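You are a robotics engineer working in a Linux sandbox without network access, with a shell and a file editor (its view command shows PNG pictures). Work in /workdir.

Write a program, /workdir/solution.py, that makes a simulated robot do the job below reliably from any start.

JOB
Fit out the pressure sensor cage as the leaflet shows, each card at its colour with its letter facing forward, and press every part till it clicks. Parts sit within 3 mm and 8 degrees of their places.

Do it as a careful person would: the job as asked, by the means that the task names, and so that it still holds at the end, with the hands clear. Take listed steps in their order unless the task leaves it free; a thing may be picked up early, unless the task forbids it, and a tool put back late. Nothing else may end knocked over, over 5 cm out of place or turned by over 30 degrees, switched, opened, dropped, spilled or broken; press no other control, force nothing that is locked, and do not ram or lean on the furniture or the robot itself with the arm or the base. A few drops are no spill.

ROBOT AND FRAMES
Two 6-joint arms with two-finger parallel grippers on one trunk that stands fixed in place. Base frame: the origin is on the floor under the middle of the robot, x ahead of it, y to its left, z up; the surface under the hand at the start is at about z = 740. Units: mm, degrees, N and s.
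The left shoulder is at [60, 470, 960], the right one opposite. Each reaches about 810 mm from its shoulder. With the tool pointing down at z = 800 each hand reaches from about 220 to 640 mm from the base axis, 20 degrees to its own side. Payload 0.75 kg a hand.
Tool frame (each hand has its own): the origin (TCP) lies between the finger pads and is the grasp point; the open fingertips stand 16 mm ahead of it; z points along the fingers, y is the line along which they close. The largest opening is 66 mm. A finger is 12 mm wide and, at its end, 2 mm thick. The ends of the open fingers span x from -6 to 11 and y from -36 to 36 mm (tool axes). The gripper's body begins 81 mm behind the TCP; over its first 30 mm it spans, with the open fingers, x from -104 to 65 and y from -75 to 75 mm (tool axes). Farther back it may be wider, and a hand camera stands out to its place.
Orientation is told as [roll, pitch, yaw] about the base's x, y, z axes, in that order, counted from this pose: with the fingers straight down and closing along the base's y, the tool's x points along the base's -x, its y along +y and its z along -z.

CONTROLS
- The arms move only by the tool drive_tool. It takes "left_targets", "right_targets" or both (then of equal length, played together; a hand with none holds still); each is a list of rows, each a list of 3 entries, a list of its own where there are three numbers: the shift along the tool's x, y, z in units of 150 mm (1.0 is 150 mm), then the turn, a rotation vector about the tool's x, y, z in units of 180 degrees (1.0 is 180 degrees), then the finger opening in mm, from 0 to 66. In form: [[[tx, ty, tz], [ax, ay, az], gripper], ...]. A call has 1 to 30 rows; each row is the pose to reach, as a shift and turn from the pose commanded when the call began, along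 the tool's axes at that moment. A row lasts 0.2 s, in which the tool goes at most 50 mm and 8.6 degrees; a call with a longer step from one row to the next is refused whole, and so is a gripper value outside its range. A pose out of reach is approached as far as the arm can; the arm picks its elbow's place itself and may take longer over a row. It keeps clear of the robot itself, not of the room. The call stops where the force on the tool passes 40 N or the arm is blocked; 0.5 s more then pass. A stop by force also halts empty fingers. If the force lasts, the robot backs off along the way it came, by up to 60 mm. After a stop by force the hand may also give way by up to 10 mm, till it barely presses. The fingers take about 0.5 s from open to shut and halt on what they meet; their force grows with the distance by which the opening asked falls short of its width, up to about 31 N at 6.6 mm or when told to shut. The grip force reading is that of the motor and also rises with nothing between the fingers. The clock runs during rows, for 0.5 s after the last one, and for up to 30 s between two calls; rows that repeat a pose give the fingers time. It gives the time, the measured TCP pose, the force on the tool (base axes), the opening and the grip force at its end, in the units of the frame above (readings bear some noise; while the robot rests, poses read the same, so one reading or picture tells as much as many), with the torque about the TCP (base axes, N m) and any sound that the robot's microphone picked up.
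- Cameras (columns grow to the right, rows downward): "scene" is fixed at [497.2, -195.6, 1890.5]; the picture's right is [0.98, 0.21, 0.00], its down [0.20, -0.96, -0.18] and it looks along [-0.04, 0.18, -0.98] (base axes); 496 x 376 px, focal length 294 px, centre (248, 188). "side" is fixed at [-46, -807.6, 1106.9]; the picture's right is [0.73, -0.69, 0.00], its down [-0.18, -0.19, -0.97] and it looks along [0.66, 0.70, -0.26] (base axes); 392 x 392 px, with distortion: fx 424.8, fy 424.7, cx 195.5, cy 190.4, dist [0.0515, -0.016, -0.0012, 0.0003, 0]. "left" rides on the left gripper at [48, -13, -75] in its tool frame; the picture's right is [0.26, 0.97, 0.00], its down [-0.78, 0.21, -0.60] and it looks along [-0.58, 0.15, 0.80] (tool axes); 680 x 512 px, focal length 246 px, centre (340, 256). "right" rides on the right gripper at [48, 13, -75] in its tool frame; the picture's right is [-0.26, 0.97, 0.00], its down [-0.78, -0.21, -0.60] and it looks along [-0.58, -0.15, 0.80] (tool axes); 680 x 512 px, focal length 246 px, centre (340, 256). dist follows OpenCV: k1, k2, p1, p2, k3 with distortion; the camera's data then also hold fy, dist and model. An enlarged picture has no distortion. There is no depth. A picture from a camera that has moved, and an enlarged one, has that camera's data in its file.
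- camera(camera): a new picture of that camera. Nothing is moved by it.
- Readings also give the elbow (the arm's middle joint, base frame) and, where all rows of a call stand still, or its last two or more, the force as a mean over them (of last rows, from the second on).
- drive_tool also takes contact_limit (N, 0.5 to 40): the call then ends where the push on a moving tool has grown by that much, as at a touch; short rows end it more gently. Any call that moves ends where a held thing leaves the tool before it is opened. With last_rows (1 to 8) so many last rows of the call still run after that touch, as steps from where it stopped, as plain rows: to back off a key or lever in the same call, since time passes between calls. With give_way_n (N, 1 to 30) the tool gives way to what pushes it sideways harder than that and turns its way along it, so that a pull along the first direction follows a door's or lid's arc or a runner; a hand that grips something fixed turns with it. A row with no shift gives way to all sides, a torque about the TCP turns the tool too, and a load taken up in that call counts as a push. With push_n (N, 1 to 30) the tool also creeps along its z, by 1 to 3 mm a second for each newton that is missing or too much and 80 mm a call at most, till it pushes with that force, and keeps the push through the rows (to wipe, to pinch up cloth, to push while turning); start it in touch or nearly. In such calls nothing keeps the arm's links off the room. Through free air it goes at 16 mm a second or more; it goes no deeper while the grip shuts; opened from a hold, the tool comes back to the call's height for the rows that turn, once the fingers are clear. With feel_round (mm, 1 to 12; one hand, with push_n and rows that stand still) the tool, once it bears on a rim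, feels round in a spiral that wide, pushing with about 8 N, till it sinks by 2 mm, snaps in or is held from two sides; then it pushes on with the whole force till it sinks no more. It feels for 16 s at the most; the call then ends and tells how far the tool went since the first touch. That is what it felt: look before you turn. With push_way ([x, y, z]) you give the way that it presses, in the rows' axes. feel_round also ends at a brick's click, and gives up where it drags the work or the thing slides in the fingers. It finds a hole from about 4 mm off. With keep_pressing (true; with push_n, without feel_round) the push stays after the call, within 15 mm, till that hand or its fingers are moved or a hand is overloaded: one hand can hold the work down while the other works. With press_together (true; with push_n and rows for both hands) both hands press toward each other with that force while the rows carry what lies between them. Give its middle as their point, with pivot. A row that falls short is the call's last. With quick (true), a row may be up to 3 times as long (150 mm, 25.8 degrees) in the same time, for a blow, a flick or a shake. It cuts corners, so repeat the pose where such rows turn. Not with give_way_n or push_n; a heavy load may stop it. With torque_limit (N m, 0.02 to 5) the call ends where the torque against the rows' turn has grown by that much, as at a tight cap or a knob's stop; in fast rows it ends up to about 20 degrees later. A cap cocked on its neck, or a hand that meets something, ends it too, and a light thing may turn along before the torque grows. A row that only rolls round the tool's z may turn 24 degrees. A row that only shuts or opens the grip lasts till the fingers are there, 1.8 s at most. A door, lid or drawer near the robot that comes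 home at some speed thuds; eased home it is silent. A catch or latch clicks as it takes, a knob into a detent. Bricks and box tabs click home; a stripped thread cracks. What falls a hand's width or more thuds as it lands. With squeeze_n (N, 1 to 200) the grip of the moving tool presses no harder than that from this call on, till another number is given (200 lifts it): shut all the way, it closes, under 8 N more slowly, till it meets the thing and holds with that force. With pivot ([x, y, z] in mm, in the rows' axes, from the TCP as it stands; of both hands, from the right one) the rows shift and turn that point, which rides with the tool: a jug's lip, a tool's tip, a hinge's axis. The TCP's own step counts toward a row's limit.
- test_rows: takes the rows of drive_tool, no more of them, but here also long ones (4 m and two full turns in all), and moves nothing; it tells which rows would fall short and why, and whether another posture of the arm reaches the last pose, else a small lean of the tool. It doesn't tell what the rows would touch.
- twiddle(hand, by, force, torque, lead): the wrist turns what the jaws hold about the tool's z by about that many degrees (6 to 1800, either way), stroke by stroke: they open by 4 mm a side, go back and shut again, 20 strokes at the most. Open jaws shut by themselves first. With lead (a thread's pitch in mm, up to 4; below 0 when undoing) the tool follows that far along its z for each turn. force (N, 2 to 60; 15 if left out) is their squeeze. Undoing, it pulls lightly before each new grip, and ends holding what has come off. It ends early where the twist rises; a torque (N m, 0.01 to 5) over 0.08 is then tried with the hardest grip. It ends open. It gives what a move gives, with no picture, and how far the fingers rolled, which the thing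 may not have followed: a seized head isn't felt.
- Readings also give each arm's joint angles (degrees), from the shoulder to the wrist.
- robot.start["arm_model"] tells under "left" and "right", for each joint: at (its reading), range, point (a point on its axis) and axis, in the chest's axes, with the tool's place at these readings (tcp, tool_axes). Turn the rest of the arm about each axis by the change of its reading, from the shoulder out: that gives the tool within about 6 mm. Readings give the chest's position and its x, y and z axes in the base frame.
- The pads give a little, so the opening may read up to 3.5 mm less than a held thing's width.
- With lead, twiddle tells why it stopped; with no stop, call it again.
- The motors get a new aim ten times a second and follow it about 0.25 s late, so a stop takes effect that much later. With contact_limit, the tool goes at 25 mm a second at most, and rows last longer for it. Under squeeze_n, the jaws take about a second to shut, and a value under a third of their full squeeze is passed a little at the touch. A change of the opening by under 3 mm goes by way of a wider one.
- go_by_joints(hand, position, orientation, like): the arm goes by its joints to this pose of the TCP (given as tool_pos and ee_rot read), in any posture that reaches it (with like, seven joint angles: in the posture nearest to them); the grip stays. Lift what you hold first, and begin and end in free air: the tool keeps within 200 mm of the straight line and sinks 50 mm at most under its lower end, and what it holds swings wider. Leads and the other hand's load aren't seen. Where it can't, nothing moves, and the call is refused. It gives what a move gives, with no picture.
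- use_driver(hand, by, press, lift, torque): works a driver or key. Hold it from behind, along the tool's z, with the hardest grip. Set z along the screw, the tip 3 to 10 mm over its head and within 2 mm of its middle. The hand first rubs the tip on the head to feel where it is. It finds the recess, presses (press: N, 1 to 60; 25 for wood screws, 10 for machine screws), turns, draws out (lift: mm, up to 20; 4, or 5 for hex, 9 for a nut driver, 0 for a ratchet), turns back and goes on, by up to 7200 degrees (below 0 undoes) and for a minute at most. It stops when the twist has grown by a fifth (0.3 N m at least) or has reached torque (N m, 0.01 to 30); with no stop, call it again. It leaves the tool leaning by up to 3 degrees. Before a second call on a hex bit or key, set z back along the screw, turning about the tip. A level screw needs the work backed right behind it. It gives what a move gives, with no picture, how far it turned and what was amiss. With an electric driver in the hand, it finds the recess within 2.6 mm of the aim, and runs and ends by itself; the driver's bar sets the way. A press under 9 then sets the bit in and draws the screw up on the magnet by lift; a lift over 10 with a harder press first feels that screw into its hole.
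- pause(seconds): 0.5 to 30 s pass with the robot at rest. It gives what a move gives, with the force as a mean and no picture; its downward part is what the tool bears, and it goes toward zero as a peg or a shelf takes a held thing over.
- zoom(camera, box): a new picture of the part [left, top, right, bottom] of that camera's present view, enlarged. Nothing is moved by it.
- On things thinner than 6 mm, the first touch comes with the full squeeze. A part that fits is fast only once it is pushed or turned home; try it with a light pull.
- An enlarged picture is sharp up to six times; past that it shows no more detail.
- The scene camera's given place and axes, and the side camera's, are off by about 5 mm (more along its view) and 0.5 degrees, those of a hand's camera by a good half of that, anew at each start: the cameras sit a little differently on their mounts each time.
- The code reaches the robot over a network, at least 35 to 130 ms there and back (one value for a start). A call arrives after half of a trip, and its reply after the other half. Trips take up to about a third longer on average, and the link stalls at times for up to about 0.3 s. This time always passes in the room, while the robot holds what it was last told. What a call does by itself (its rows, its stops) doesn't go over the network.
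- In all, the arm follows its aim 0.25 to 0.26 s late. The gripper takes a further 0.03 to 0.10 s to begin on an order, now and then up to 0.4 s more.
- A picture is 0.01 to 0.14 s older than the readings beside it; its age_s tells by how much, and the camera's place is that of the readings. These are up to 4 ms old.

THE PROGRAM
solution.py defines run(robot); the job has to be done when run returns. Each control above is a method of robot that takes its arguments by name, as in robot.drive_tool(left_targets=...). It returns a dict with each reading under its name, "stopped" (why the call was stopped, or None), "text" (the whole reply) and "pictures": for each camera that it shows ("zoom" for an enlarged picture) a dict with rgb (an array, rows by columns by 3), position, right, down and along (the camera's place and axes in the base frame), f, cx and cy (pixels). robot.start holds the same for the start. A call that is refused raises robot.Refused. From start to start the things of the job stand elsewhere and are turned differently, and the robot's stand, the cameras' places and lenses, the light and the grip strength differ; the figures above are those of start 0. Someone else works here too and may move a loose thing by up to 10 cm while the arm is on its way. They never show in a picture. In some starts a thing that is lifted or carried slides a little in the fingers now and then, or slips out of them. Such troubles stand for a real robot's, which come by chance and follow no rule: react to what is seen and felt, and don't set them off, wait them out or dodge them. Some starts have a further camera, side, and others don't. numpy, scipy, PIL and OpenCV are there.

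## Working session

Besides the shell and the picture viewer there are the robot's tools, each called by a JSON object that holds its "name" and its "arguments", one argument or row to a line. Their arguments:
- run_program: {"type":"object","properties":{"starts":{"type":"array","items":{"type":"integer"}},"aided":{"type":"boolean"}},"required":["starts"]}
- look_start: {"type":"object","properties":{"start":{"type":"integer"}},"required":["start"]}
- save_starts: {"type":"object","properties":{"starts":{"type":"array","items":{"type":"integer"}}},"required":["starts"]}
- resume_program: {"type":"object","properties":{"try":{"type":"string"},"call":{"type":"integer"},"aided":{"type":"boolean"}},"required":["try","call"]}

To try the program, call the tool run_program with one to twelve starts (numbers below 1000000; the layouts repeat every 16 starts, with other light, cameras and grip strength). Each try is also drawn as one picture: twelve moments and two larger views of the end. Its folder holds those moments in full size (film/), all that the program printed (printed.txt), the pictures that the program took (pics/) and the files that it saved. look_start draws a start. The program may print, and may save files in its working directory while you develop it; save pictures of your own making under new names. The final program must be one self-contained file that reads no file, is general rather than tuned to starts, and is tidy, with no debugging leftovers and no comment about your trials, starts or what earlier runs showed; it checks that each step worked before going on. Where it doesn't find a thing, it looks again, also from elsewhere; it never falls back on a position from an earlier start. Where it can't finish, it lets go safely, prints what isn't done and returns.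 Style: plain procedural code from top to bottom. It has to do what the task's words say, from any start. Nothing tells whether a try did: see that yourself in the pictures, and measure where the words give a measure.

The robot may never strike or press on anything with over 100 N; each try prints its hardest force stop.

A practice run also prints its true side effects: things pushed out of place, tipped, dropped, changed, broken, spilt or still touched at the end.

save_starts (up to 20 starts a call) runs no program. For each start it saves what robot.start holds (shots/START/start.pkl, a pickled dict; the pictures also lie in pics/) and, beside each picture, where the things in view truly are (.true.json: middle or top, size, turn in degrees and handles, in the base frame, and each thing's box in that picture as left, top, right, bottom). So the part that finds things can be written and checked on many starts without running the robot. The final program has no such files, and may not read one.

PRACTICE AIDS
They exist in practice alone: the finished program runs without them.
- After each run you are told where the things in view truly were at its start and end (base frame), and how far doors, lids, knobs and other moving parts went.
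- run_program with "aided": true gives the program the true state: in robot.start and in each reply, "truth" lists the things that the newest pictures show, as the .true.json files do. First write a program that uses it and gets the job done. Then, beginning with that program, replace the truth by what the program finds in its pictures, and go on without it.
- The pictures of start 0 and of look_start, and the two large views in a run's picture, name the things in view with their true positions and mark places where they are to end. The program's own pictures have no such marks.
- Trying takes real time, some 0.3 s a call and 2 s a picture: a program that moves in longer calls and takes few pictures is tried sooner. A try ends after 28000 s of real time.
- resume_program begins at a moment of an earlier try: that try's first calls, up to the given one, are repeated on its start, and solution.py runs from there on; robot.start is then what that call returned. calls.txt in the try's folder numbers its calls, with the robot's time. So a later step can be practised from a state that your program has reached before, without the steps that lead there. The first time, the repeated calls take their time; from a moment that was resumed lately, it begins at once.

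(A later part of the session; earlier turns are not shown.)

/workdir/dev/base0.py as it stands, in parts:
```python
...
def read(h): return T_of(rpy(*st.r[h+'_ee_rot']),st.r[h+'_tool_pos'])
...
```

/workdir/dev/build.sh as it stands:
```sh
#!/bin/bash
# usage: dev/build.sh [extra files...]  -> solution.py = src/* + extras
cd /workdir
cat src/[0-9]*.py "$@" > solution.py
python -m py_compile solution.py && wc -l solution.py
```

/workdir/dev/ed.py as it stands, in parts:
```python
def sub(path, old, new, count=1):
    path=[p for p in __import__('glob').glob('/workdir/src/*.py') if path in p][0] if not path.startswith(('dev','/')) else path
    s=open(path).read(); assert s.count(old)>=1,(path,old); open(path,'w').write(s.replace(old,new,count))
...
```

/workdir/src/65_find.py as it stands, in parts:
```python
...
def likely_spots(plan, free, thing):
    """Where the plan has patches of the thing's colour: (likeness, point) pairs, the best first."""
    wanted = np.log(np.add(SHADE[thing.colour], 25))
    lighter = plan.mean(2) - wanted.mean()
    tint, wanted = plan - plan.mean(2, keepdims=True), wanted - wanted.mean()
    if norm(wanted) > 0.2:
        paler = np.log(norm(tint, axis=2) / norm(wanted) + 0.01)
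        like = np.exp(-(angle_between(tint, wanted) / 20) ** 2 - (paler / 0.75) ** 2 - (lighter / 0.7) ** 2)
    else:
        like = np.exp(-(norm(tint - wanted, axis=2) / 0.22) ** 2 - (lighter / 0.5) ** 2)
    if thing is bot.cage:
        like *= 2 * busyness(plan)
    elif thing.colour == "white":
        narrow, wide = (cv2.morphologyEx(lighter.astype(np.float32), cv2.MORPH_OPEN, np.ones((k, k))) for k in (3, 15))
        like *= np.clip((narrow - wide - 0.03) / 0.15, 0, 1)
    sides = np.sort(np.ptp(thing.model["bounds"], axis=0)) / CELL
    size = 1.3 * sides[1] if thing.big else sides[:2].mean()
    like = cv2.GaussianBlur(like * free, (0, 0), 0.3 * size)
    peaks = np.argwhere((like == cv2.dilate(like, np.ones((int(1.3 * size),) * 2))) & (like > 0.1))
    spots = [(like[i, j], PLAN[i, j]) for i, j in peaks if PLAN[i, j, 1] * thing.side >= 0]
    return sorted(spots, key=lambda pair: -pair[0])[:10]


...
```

View /workdir/dev/m.png

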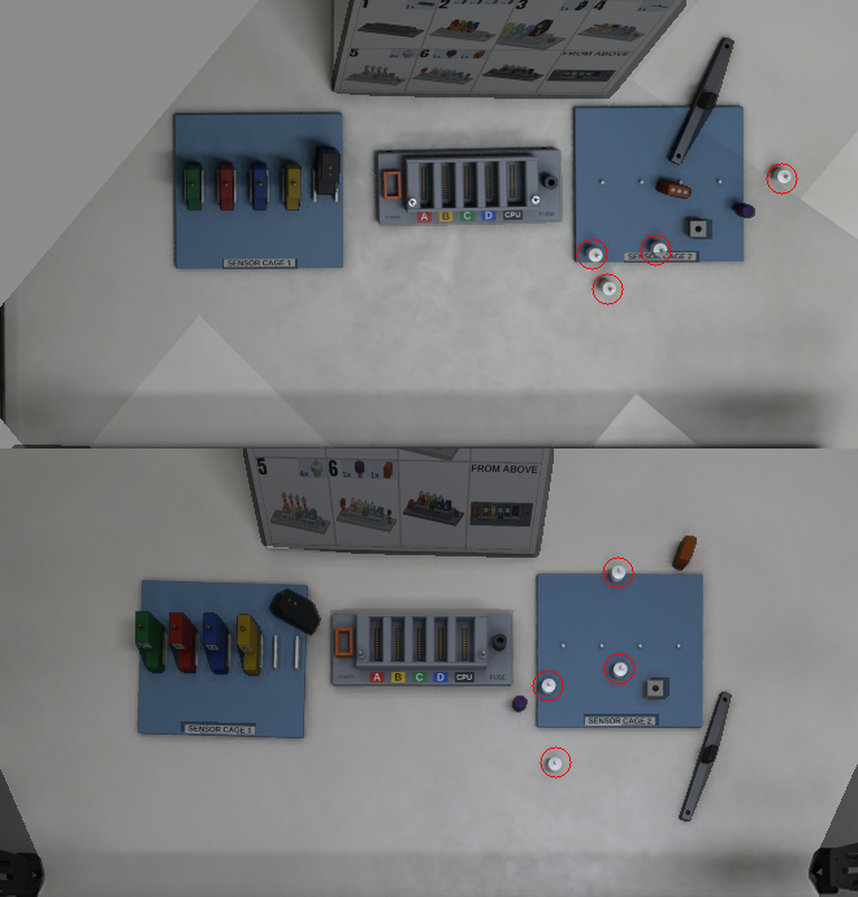

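```bash
cd /workdir && cat > dev/e1.py <<'EOF'
exec(open('dev/ed.py').read())
sub('65_', '''        narrow, wide = (cv2.morphologyEx(lighter.astype(np.float32), cv2.MORPH_OPEN, np.ones((k, k))) for k in (3, 15))
        like *= np.clip((narrow - wide - 0.03) / 0.15, 0, 1)''', '''        small, *large = (cv2.morphologyEx(lighter.astype(np.float32), cv2.MORPH_OPEN, np.ones(shape))
                         for shape in ((3, 3), (15, 15), (25, 1), (1, 25)))
        like *= np.clip((small - np.max(large, axis=0) - 0.03) / 0.15, 0, 1)''')
EOF
python dev/e1.py; OMP_NUM_THREADS=1 timeout 550 python dev/findtest.py; cat src/88_cage.py src/55_room.py
```

```text
0 9s off [-2. -3.] 
1 7s off [-1. -2.] 
2 7s off [8. 8.] [filter lies] [fuse c lies] 
3 7s off [-2. -2.] [filter lies] 
4 8s off [ 6. -1.] 
5 12s off [-6. -7.] 
6 9s off [-4.  6.] [termin lies] [fuse c lies] 
7 9s off [4. 2.] 
8 15s off [11.  1.] 
9 11s off [ -8. -13.] [termin lies] 
10 8s off [ 6. -8.] 
11 10s off [ 3. -1.] 
12 9s off [2. 2.] 
13 7s off [11.  3.] [fuse c lies] 
14 11s off [  3. -11.] 
15 13s off [-2.  5.] 


# ---------------------------------------------------------------- moving the cage
# Where it stands, the hands reach the cage only at a slant, so it is drawn near for the work and pushed back after it.


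def in_the_way(part, T):
    """Whether the part at T lies on the cage's way to the work place."""
    ends = [apply(bot.cage.pose, list(product((-80, 0), (-165, 165), [0]))),
            apply(bot.work, list(product((-90, 75), (-185, 185), [0])))]
    way = cv2.convexHull(np.vstack(ends)[:, :2].astype(np.float32))
    return any(cv2.pointPolygonTest(way, point, False) >= 0 for point in footprint(part, T)[::5, :2].tolist())


def clear_the_way():
    """Takes one part off the cage's way; tells whether the way was clear."""
    for part in bot.parts:
        if part.pose is not None and in_the_way(part, part.pose):
            locate(part)
            if in_the_way(part, part.pose) and move_aside(part, in_the_way):
                return False
    return True


def haul(arm, T, force):
    """Slides the cage, which takes about this force, till the tool is at the pose, making up for what the joints give."""
    way, left, stalls = -unit(miss_of(arm, T, TIPS) * (1, 1, 0)), np.inf, 0
    push(arm, TIPS, force * way, between(arm, read_joints(arm), joints_for(arm, T), 0.3))
    for stride in [12, 12] + [30] * 20:
        q, miss = read_joints(arm), miss_of(arm, T, TIPS)
        before, left = left, -miss @ way
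        stalls += before - left < 3
        if left < 8 or stalls > 3 or loose():
            break
        ahead = tool_of(arm, between(arm, q, joints_for(arm, T), min(1, stride / left)))
        step = joints_of(arm, pose(Z * (np.clip(miss[2], -3, 3) - miss[2])) @ ahead) - q
        if not drive(arm, list(np.linspace(arm.aim, arm.aim + step, 4)[1:]), free=False):
            break
    push(arm, TIPS, 0 * Z)


def near_enough(T, limit):
    return norm((bot.cage.pose - T)[:2, 3]) < limit and abs(wrap(yaw_of(bot.cage.pose) - yaw_of(T))) < 20


def cheapest_pull(holds, shares):
    """The arm, the hold on the cage, its width and the place that it reaches, at one of these shares of the way."""
    cage = bot.cage
    way = bot.work[:3, 3] - cage.pose[:3, 3]
    places = [flat_pose(*(cage.pose[:2, 3] + share * way[:2]), TABLE, (1 - share) * yaw_of(cage.pose)) for share in shares]
    costs = np.array([holds[2] + options_at(arm, holds, cage.pose, [0], SPARE, [])[0]
                      + [30 * k + options_at(arm, holds, place, [0], SPARE, bot.things)[0] for k, place in enumerate(places)]
                      for arm in bot.arms])
    side, stop, k = np.unravel_index(costs.argmin(), costs.shape)
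    return (bot.arms[side], holds[0][k], holds[1][k], places[stop]) if np.isfinite(costs.min()) else None


def plan_draw():
    """The cage is drawn by a divider; where these are too far, its farther end is first drawn a little by its pin."""
    cage = bot.cage
    points = product((-12, 5, 24), (53.5, 20.5, -12.5, -45.5), (28, 32))
    cage.holds = cage.holds or holds_on(cage.model, [((x, y, z), Y, 13.5, 0.3 * abs(y) + 3 * (z - 28)) for x, y, z in points])
    pins = [((PIN_X, y, 48.5), turn(angle * Z) @ Y, 6, -5 * y * cage.pose[0, 1])
            for y in (PIN_Y, -PIN_Y) for angle in range(-60, 61, 20)]
    pull = cheapest_pull(cage.holds, (1, 0.7, 0.4)) or cheapest_pull(holds_on(cage.model, pins), [0.15])
    if pull is None:
        put(cage, None)
        raise Trouble("there is no way to take hold of the cage")
    return pull


def draw_cage_near():
    """Draws the cage toward the work place; tells whether it is there."""
    cage = bot.cage
    locate(cage)
    if near_enough(bot.work, 30):
        return True
    if not clear_the_way():
        return False
    arm, hold, width, place = plan_draw()
    grip(arm, cage, hold, width)
    hold = inv(cage.pose) @ tool_pose(arm)
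    haul(arm, place @ hold, 8)
    put(cage, level(tool_pose(arm) @ inv(hold)), sure=False)
    let_go(arm, RELEASE)
    return look_at(arm, cage, 25) and near_enough(bot.work, 30)


def plan_push(goal, offset):
    """The arm and its holds, with the fingertips at the cage's front wall, at the beginning and at the end of the push.

    Steep fingers are avoided, as their flanks wedge on the wall's edge.
    """
    tilts = np.arange(10, 60, 5)
    holds = np.array([pose((-42, offset, 21), tilted(0, tilt, 0)) @ pose(-TIPS) for tilt in tilts])
    options = holds, np.full(len(holds), 60), None
    costs = np.array([[options_at(arm, options, place, [0], 0, ignored)[0] + 3 * np.maximum(30 - tilts, 0)
                       for place, ignored in ((bot.cage.pose, []), (goal, bot.things))] for arm in bot.arms])
    side = costs.min(2).sum(1).argmin()
    if not np.isfinite(costs[side].min(1).sum()):
        raise Trouble("there is no way to push the cage")
    return bot.arms[side], *holds[costs[side].argmin(1)]


def push_cage_back():
    """Pushes the cage a stretch of its way back, off its middle to steer it; tells whether it has come far enough."""
    cage = bot.cage
    secure()
    locate(cage)
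    ahead, aside = (bot.home - cage.pose)[:2, 3]
    if ahead < 20:
        return near_enough(bot.home, 45)
    bend = np.clip(np.clip(np.degrees(aside / 120), -12, 12) - yaw_of(cage.pose), -10, 10)
    goal = cage.pose @ flat_pose(0, 0, 0, bend / 2) @ flat_pose(min(ahead + 8, 135 - 6 * abs(bend)), 0, 0, bend / 2)
    arm, first, last = plan_push(goal, -5 * bend)
    approach(arm, cage, first, 60)
    haul(arm, goal @ last, 12)
    put(cage, flat_pose(*apply(tool_pose(arm), TIPS)[:2], TABLE, yaw_of(goal)) @ pose((38, 5 * bend, 0)), sure=False)
    move(arm, pose(-12 * X) @ tool_pose(arm), speed=60)
    back_off(arm)
    look_at(arm, cage, 25)
    return False


# ---------------------------------------------------------------- room for the hand

STAND = np.array([178.0, 838.0])  # the front and the top of the robot's stand
SPAN = 596.0  # the farthest that the wrist is sent from the shoulder
BACK_OFF = 45.0  # how far behind a hold the hand comes and goes


@lru_cache(maxsize=None)
def hand_points(opening):
    """Points on the fingers, the gripper's body and its camera, in the tool frame."""
    points = []
    for back in np.r_[0:36:3.0, 36:98:7.0]:
        for x in np.linspace(-2.5 - 0.365 * min(back, 60), 9 + 0.22 * back, 4 + int(back / 12)):
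            for y in (0.04 * back, min(2 + 0.445 * back, 28)):
                points += [(x, side * (opening / 2 + y), 16 - back) for side in (-1, 1)]
    for xs, ys, zs in (((-112, -30), (-45, 45), (-111, -81)), ((-30, 65), (-75, 75), (-111, -81)),
                       ((30, 66), (-32, 32), (-81, -66)), ((-45, 45), (-45, 45), (-215, -160))):
        for x in np.linspace(*xs, 7):
            points += [(x, y, z) for y in np.linspace(*ys, 9) for z in zs]
    return np.array(points)


@lru_cache(maxsize=None)
def swept_points(opening):
    """The hand's points, and those of its body where it stands before it comes at a thing."""
    points = hand_points(opening)
    return np.vstack([points, points[points[:, 2] < -80][::2] - BACK_OFF * Z])


def gap_to_things(points, ignored=()):
    """The least distance of the points from the things, up to 40 mm.

    The fitted lock bar, which a touch can lever off, counts as nearer than it is.
    """
    least, low, high = 40.0, points.min(0), points.max(0)
    for thing in (t for t in bot.things if t.pose is not None and not any(t is i for i in ignored)):
        model, T, berth = thing.model, thing.pose, 4 * (thing is bot.bar and thing.seated)
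        if norm(np.clip(T[:3, 3], low, high) - T[:3, 3]) < model["radius"] + least + berth:
            local, (first, last) = (points - T[:3, 3]) @ T[:3, :3], model["bounds"]
            near = local[np.all((local > first - least - berth) & (local < last + least + berth), 1)]
            least = min(least, distances(model, near).min() - berth) if len(near) else least
    return least


def gap_to_stand(points):
    return norm(np.maximum(points[:, ::2] - STAND, 0), axis=1).min()


def room_for(points, ignored=()):
    return min(points[:, 2].min() - TABLE, gap_to_stand(points), gap_to_things(points, ignored))


def room_at(arm, T, points, ignored):
    """The room for the points (tool frame) at this pose; the robot shuns its stand by the pose that it reads."""
    room = room_for(apply(T, points), ignored)
    return room if T[0, 3] > 430 else min(room, gap_to_stand(apply(tool_of(arm, joints_for(arm, T) + SAG), points)))


def carried_points(arm, opening):
    """The points of the hand, opened at least so far, and those of what it holds."""
    points = hand_points(round(max(opening, gap_of(arm))))
    return points if arm.held is None else np.vstack([points, apply(arm.hold, arm.held.model["corners"][::2])])


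def wrist_of(arm, T):
    """Where the pose puts the wrist, from the shoulder."""
    _, base, tool = arm.error.reshape(3, 6)
    wrist = np.radians(np.cross(tool[3:], Z)) * arm.links[5] - tool[:3] - arm.links[5] * Z
    return T[..., :3, 3] + T[..., :3, :3] @ wrist - arm.shoulder - base[:3]


def span_of(arm, T):
    """How far the pose stretches the arm; low down it counts for more, as the shoulder meets its stop."""
    wrist = wrist_of(arm, T)
    span = norm(wrist, axis=-1)
    bend = np.radians(0.8 - arm.stop - arm.error[1]) - np.arcsin(wrist[..., 2] / span)
    return span + np.maximum(SPAN - sum(arm.links[1:3]) * np.cos(np.maximum(bend, 0)), 0)


def within_reach(arm, T):
    """Pulls the pose in toward the shoulder where the arm is too short for it."""
    return pose(-unit(wrist_of(arm, T)) * max(0, span_of(arm, T) - SPAN)) @ T


def travel(arm, T, opening=0, **options):
    """Goes to the pose by the lowest arch that keeps the hand and its load clear; a new opening is taken once it is up."""
    points, now = carried_points(arm, opening), tool_pose(arm)
    lowest = [apply(end, points)[:, 2].min() for end in (now, T)]
    for level in TABLE + np.array([0, 25, 45, 65, 90, 115, 140, 170, 210]):
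        ends = [pose(Z * max(0, level - low)) @ end for end, low in zip((now, T), lowest)]
        ends = [within_reach(arm, end) if level > low else end for end, low in zip(ends, lowest)]
        q, goal = (joints_for(arm, end) for end in ends)
        count = 2 + int(norm(ends[0][:3, 3] - ends[1][:3, 3]) / 18 + np.abs(goal - q).max() / 8)
        way = (true_tool(arm, between(arm, q, goal, part)) for part in np.linspace(0, 1, count))
        if all(room_at(arm, place, points, [arm.held]) > 16 for place in way):
            break
    arch = [end for end, low in zip(ends, lowest) if level > low]
    if opening > arm.opening and level > lowest[0]:
        move(arm, arch.pop(0), rest=0)
    arm.opening = opening or arm.opening
    return move(arm, *arch, T, **options)


def make_way_for(working):
    """Parks each arm but this one beside the stand."""
    for arm in bot.arms:
        home = pose(arm.shoulder * (0, 1.1, 0) + (220, 0, 980), DOWN)
        if arm is not working and norm(tool_pose(arm)[:3, 3] - home[:3, 3]) > 40:
            travel(arm, home, rest=0)
```

```bash
cd /workdir && cat src/10_geom.py src/50_arm.py
```

```text
import re
from functools import lru_cache
from itertools import groupby, product
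from types import SimpleNamespace

import cv2
import numpy as np
from scipy.optimize import least_squares
from scipy.spatial import ConvexHull
from scipy.spatial.transform import Rotation

# ---------------------------------------------------------------- poses
# A pose is a 4 x 4 matrix; lengths are in mm and angles in degrees.

X, Y, Z = np.eye(3)
DOWN = np.diag([-1.0, 1.0, -1.0])  # tool axes with the fingers straight down
inv = np.linalg.inv
norm = np.linalg.norm


def unit(v):
    v = np.asarray(v, float)
    return v / np.maximum(norm(v, axis=-1, keepdims=True), 1e-9)


def turn(vector):
    return Rotation.from_rotvec(vector, degrees=True).as_matrix()


def turn_of(R):
    return Rotation.from_matrix(R[:3, :3]).as_rotvec(degrees=True)


def pose(p=(0, 0, 0), R=None):
    T = np.eye(4)
    T[:3, 3] = p
    if R is not None:
        T[:3, :3] = R
    return T


def flat_pose(x, y, z, yaw=0.0):
    return pose((x, y, z), turn(Z * yaw))


def yaw_of(T):
    return np.degrees(np.arctan2(T[1, 0], T[0, 0]))


def apply(T, points):
    return np.asarray(points, float) @ T[:3, :3].T + T[:3, 3]


def from_six(d):
    return pose(d[:3], turn(d[3:6]))


def to_six(T):
    return np.r_[T[:3, 3], turn_of(T)]


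def angle_between(a, b):
    return np.degrees(np.arccos(np.clip(np.sum(unit(a) * unit(b), -1), -1, 1)))


def wrap(angle, period=360.0):
    return (angle + period / 2) % period - period / 2


# ---------------------------------------------------------------- the arms
# Joint angles here are: heading, shoulder, elbow, forearm roll, wrist pitch, wrist roll.

bot = SimpleNamespace()  # the robot, its last reading, its arms and the things on the table
TABLE = 740.0
FLANGE = np.array([-Z, Y, X]).T
MOUNT = {"left": pose((48, -13, -75), turn((-31.1826, -23.9766, 72.4309))),
         "right": pose((48, 13, -75), turn((-25.6908, -33.3787, 100.7848)))}
LENS = {"f": 246.3, "size": np.array([680, 512])}


class Trouble(Exception):
    """A step went wrong in a way that a new look and a new try may mend."""


def ask(control, **arguments):
    """Calls one of the robot's controls and counts the latches that were heard to take or to let go."""
    try:
        reply = getattr(bot.robot, control)(**arguments)
    except bot.robot.Refused as refusal:
        raise Trouble(f"{control} was refused: {refusal}") from None
    heard = " ".join(re.findall("heard:.*", reply["text"]))
    bot.clicks += len(re.findall("snap|click", heard))
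    bot.pops += heard.count("pop")
    return reply


def about(axis, angle):
    c, s = np.cos(np.radians(angle)), np.sin(np.radians(angle))
    i, j = (axis + 1) % 3, (axis + 2) % 3
    R = np.eye(3)
    R[i, i], R[i, j], R[j, i], R[j, j] = c, -s, s, c
    return R


def chain(arm, q):
    """The tool's pose at these joint angles, and a point and the direction of each joint's axis."""
    R, p, points, axes = np.eye(3), arm.shoulder, [], []
    for axis, angle, length in zip((2, 1, 1, 0, 1, 0), q, arm.links):
        points.append(p)
        axes.append(R[:, axis])
        R = R @ about(axis, angle)
        p = p + length * R[:, 0]
    return pose(p, R @ FLANGE), np.array(points), np.array(axes)


def tool_of(arm, q):
    return chain(arm, q)[0]


def joints_of(arm, T):
    """The joint angles for a pose, or for each of many."""
    _, upper, fore, _, _, hand = arm.links
    d = T[..., :3, 3] - hand * T[..., :3, 2] - arm.shoulder
    span, heading = norm(d, axis=-1), np.arctan2(d[..., 1], d[..., 0])
    elbow = np.arccos(np.clip((span ** 2 - upper ** 2 - fore ** 2) / (2 * upper * fore), -1, 1))
    lift = -np.arcsin(d[..., 2] / span) - np.arctan2(fore * np.sin(elbow), upper + fore * np.cos(elbow))
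    W = Rotation.from_euler("zy", -np.stack([heading, lift + elbow], -1)).as_matrix() @ T[..., :3, :3] @ FLANGE.T
    wrist = (np.arctan2(W[..., 1, 0], -W[..., 2, 0]), np.arccos(np.clip(W[..., 0, 0], -1, 1)),
             np.arctan2(W[..., 0, 1], W[..., 0, 2]))
    return np.degrees(np.stack([heading, lift, elbow, *wrist], -1))


def jacobian(arm, q, point):
    """Shift of the point (mm) and turn of the tool (degrees) for a degree of each joint."""
    _, points, axes = chain(arm, q)
    return np.c_[np.radians(np.cross(axes, point - points)), axes].T


def new_arm(name, start):
    spec = start["arm_model"][name]
    points = np.array(spec["point"] + [spec["tcp"]])[[1, 3, 5, 7]]
    upper, fore, hand = norm(np.diff(points, axis=0), axis=1)
    stop = spec["range"][1][1] - spec["at"][1] - np.degrees(np.arcsin((points[1] - points[0])[2] / upper))
    chest = pose(start["chest position"], np.transpose(start["chest axes"]))
    arm = SimpleNamespace(name=name, shoulder=apply(chest, points[0]), links=(0, upper, fore, 0, 0, hand), stop=stop,
                          mount=MOUNT[name], error=np.zeros(18), sights=[], sag=SAG.copy(), slack=np.zeros(6),
                          opening=66.0, held=None, hold=None, width=0.0, origin=None, clicks=0)
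    arm.aim = read_joints(arm)
    return arm


def sensed(arm, key):
    return np.array(bot.reading[f"{arm.name}_{key}"])


def gap_of(arm):
    return float(sensed(arm, "gripper_width"))


def read_joints(arm):
    R = Rotation.from_euler("xyz", sensed(arm, "ee_rot"), degrees=True).as_matrix() @ DOWN
    return joints_of(arm, pose(sensed(arm, "tool_pos"), R))


def true_tool(arm, q, error=None):
    """Where the tool really is at these readings; the error holds joint, shoulder and tool offsets."""
    joints, base, tool = np.reshape(arm.error if error is None else error, (3, 6))
    return pose(arm.shoulder) @ from_six(base) @ pose(-arm.shoulder) @ tool_of(arm, q + joints) @ from_six(tool)


def joints_for(arm, T):
    joints, base, tool = arm.error.reshape(3, 6)
    back = pose(arm.shoulder) @ inv(from_six(base)) @ pose(-arm.shoulder)
    return joints_of(arm, back @ T @ inv(from_six(tool))) - joints


def tool_pose(arm):
    return true_tool(arm, read_joints(arm))


# ---------------------------------------------------------------- moving
# A joint's aim leads the joint by its sag, which is learnt, and by the slack taken up in its dead band.

PLAY = np.array([0.24, 0.6, 0.2, 0.08, 0.12, 0.18])  # half of each dead band
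SAG, SAG_RANGE = np.array([(0.0, -0.6, -0.3, 0.0, 0.0, 0.0), (0.7, 1.3, 1.2, 0.8, 0.8, 0.9)])
STIFFNESS = np.array([1.0, 4.0, 2.6, 1.0, 1.15, 0.2])  # N m for a degree


def touching(arm):
    """Whether the hand feels more force than the joints' friction accounts for."""
    force = sensed(arm, "wrist_force")
    return force[2] > 6 or norm(force) > 12.5


def learn_sag(arm):
    """Reads the sag of a hand at rest; beyond its range, it is the robot's own aim that has changed."""
    seen = arm.sag + 0.8 * (arm.aim - read_joints(arm) - arm.slack - arm.sag)
    arm.sag = np.clip(seen, SAG - SAG_RANGE, SAG + SAG_RANGE)
    arm.aim = arm.aim - (seen - arm.sag)


def drive(arm, aims, free=True, **options):
    """Runs the joints' aims as rows and tells whether all of them ran.

    With free, nothing should hold the hand back, so that the sag can be read from where it ends.
    """
    path = [arm.aim]
    for aim in aims:
        step = to_six(inv(tool_of(arm, path[-1])) @ tool_of(arm, aim))
        path += list(np.linspace(path[-1], aim, 2 + int(max(norm(step[:3]) / 44, norm(step[3:]) / 7.5)))[1:])
    while len(path) > 1:
        start = inv(tool_of(arm, path[0]))
        steps = np.array([to_six(start @ tool_of(arm, q)) for q in path[1:31]])
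        count = int(np.sum(np.cumprod(norm(steps[:, 3:], axis=1) < 160)))
        rows = [[list(d[:3] / 150), list(d[3:] / 180), float(arm.opening)] for d in steps[:count]]
        bot.reading = ask("drive_tool", **{arm.name + "_targets": rows}, **options)
        for change in np.diff(path[:count + 1], axis=0):
            arm.slack = np.clip(arm.slack + change, -PLAY, PLAY)
        path = path[count:]
        arm.aim = path[0]
        cut_short = bot.reading["stopped"] or "out of reach" in bot.reading["text"]
        if cut_short:
            arm.aim, arm.slack = read_joints(arm) + arm.sag, np.zeros(6)
        if arm.held is not None and gap_of(arm) < arm.width - 5:
            raise Trouble(f"the {arm.held.name} slipped")
        if free and bot.reading["stopped"]:
            raise Trouble(f"the {arm.name} hand was stopped on its way")
        if cut_short:
            return False
    if free and not touching(arm):
        learn_sag(arm)
    return True


def aim_for(arm, q, change):
    return q + arm.sag + np.clip(change / 0.08, -1, 1) * PLAY


def between(arm, q, goal, part):
    """Joint angles on the way from q to the goal, with the tool on a straight line."""
    start, end = tool_of(arm, q)[:3, 3], tool_of(arm, goal)[:3, 3]
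    return joints_of(arm, pose(start + part * (end - start), tool_of(arm, q + part * (goal - q))[:3, :3]))


def move(arm, *poses, speed=190, rest=1, **options):
    """Takes the tool through the poses in straight lines (speed in mm a second)."""
    aims, q = [], read_joints(arm)
    for T in poses:
        goal = joints_for(arm, T)
        length = norm(tool_of(arm, goal)[:3, 3] - tool_of(arm, q)[:3, 3])
        count = int(max(length / (0.2 * speed), np.abs(goal - q).max() / 6.5)) + 1
        way = [q] + [between(arm, q, goal, k / count) for k in range(1, count)] + [goal]
        aims += [aim_for(arm, b, b - a) for a, b in zip(way, way[1:])]
        q = goal
    return drive(arm, aims + aims[-1:] * rest, **options)


def nudge(arm, T, point, **options):
    """One small step toward the pose, most exact at the point (tool frame)."""
    q, now = read_joints(arm), tool_pose(arm)
    miss = np.r_[apply(T, point) - apply(now, point), turn_of(T @ inv(now))]
    weight = np.array([6, 6, 2.5, 2, 2, 3])
    J = jacobian(arm, q + arm.error[:6], apply(now, point)) * weight[:, None]
    change = np.linalg.solve(J.T @ J + np.diag([3, 3, 3, 1, 1, 1]), J.T @ (miss * weight))
    return drive(arm, [aim_for(arm, q + change, change)], **options)


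def miss_of(arm, T, point):
    return apply(tool_pose(arm), point) - apply(T, point)


def settle(arm, T, point, across, height=1.5, tries=6):
    """Nudges till the point is within so many mm of where the pose puts it, across and in height."""
    for _ in range(tries):
        miss = miss_of(arm, T, point)
        if norm(miss[:2]) < across and abs(miss[2]) < height and norm(turn_of(T @ inv(tool_pose(arm)))) < 1.0:
            return True
        if touching(arm) or not nudge(arm, T, point):
            break
    return False


def set_opening(arm, opening, rows=2, **options):
    arm.opening = opening
    return drive(arm, [arm.aim] * rows, free=False, **options)


def push(arm, point, force, toward=None):
    """Leans on the point (tool frame) with a force (N, base axes), each joint by its share.

    With toward (joint angles), the dead bands are taken up for a slide to there.
    """
    q = read_joints(arm)
    torque = np.degrees(jacobian(arm, q, apply(tool_of(arm, q), point))[:3].T @ force) / 1000
    return drive(arm, [aim_for(arm, q + torque / STIFFNESS, torque if toward is None else toward - q)] * 2, free=False)


def arc_of(arm, point):
    """How the point (tool frame) moves for a degree of the shoulder."""
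    return jacobian(arm, read_joints(arm) + arm.error[:6], apply(tool_pose(arm), point))[:3, 1]


def dip(arm, point, depth):
    """Lowers the point by the shoulder alone, along a known arc and with a few newtons at most; gives how far it sank."""
    before, change = apply(tool_pose(arm), point)[2], np.eye(6)[1] * depth / -arc_of(arm, point)[2]
    drive(arm, [aim_for(arm, read_joints(arm) + change, change)], free=False)
    return before - apply(tool_pose(arm), point)[2]
```

```bash
cd /workdir && cp -r src dev/src_039 && dev/build.sh dev/logs.py && python -c "import ast;ast.parse(open('solution.py').read())" && wc -l solution.py
```

```text
2210 solution.py
2210 solution.py
```

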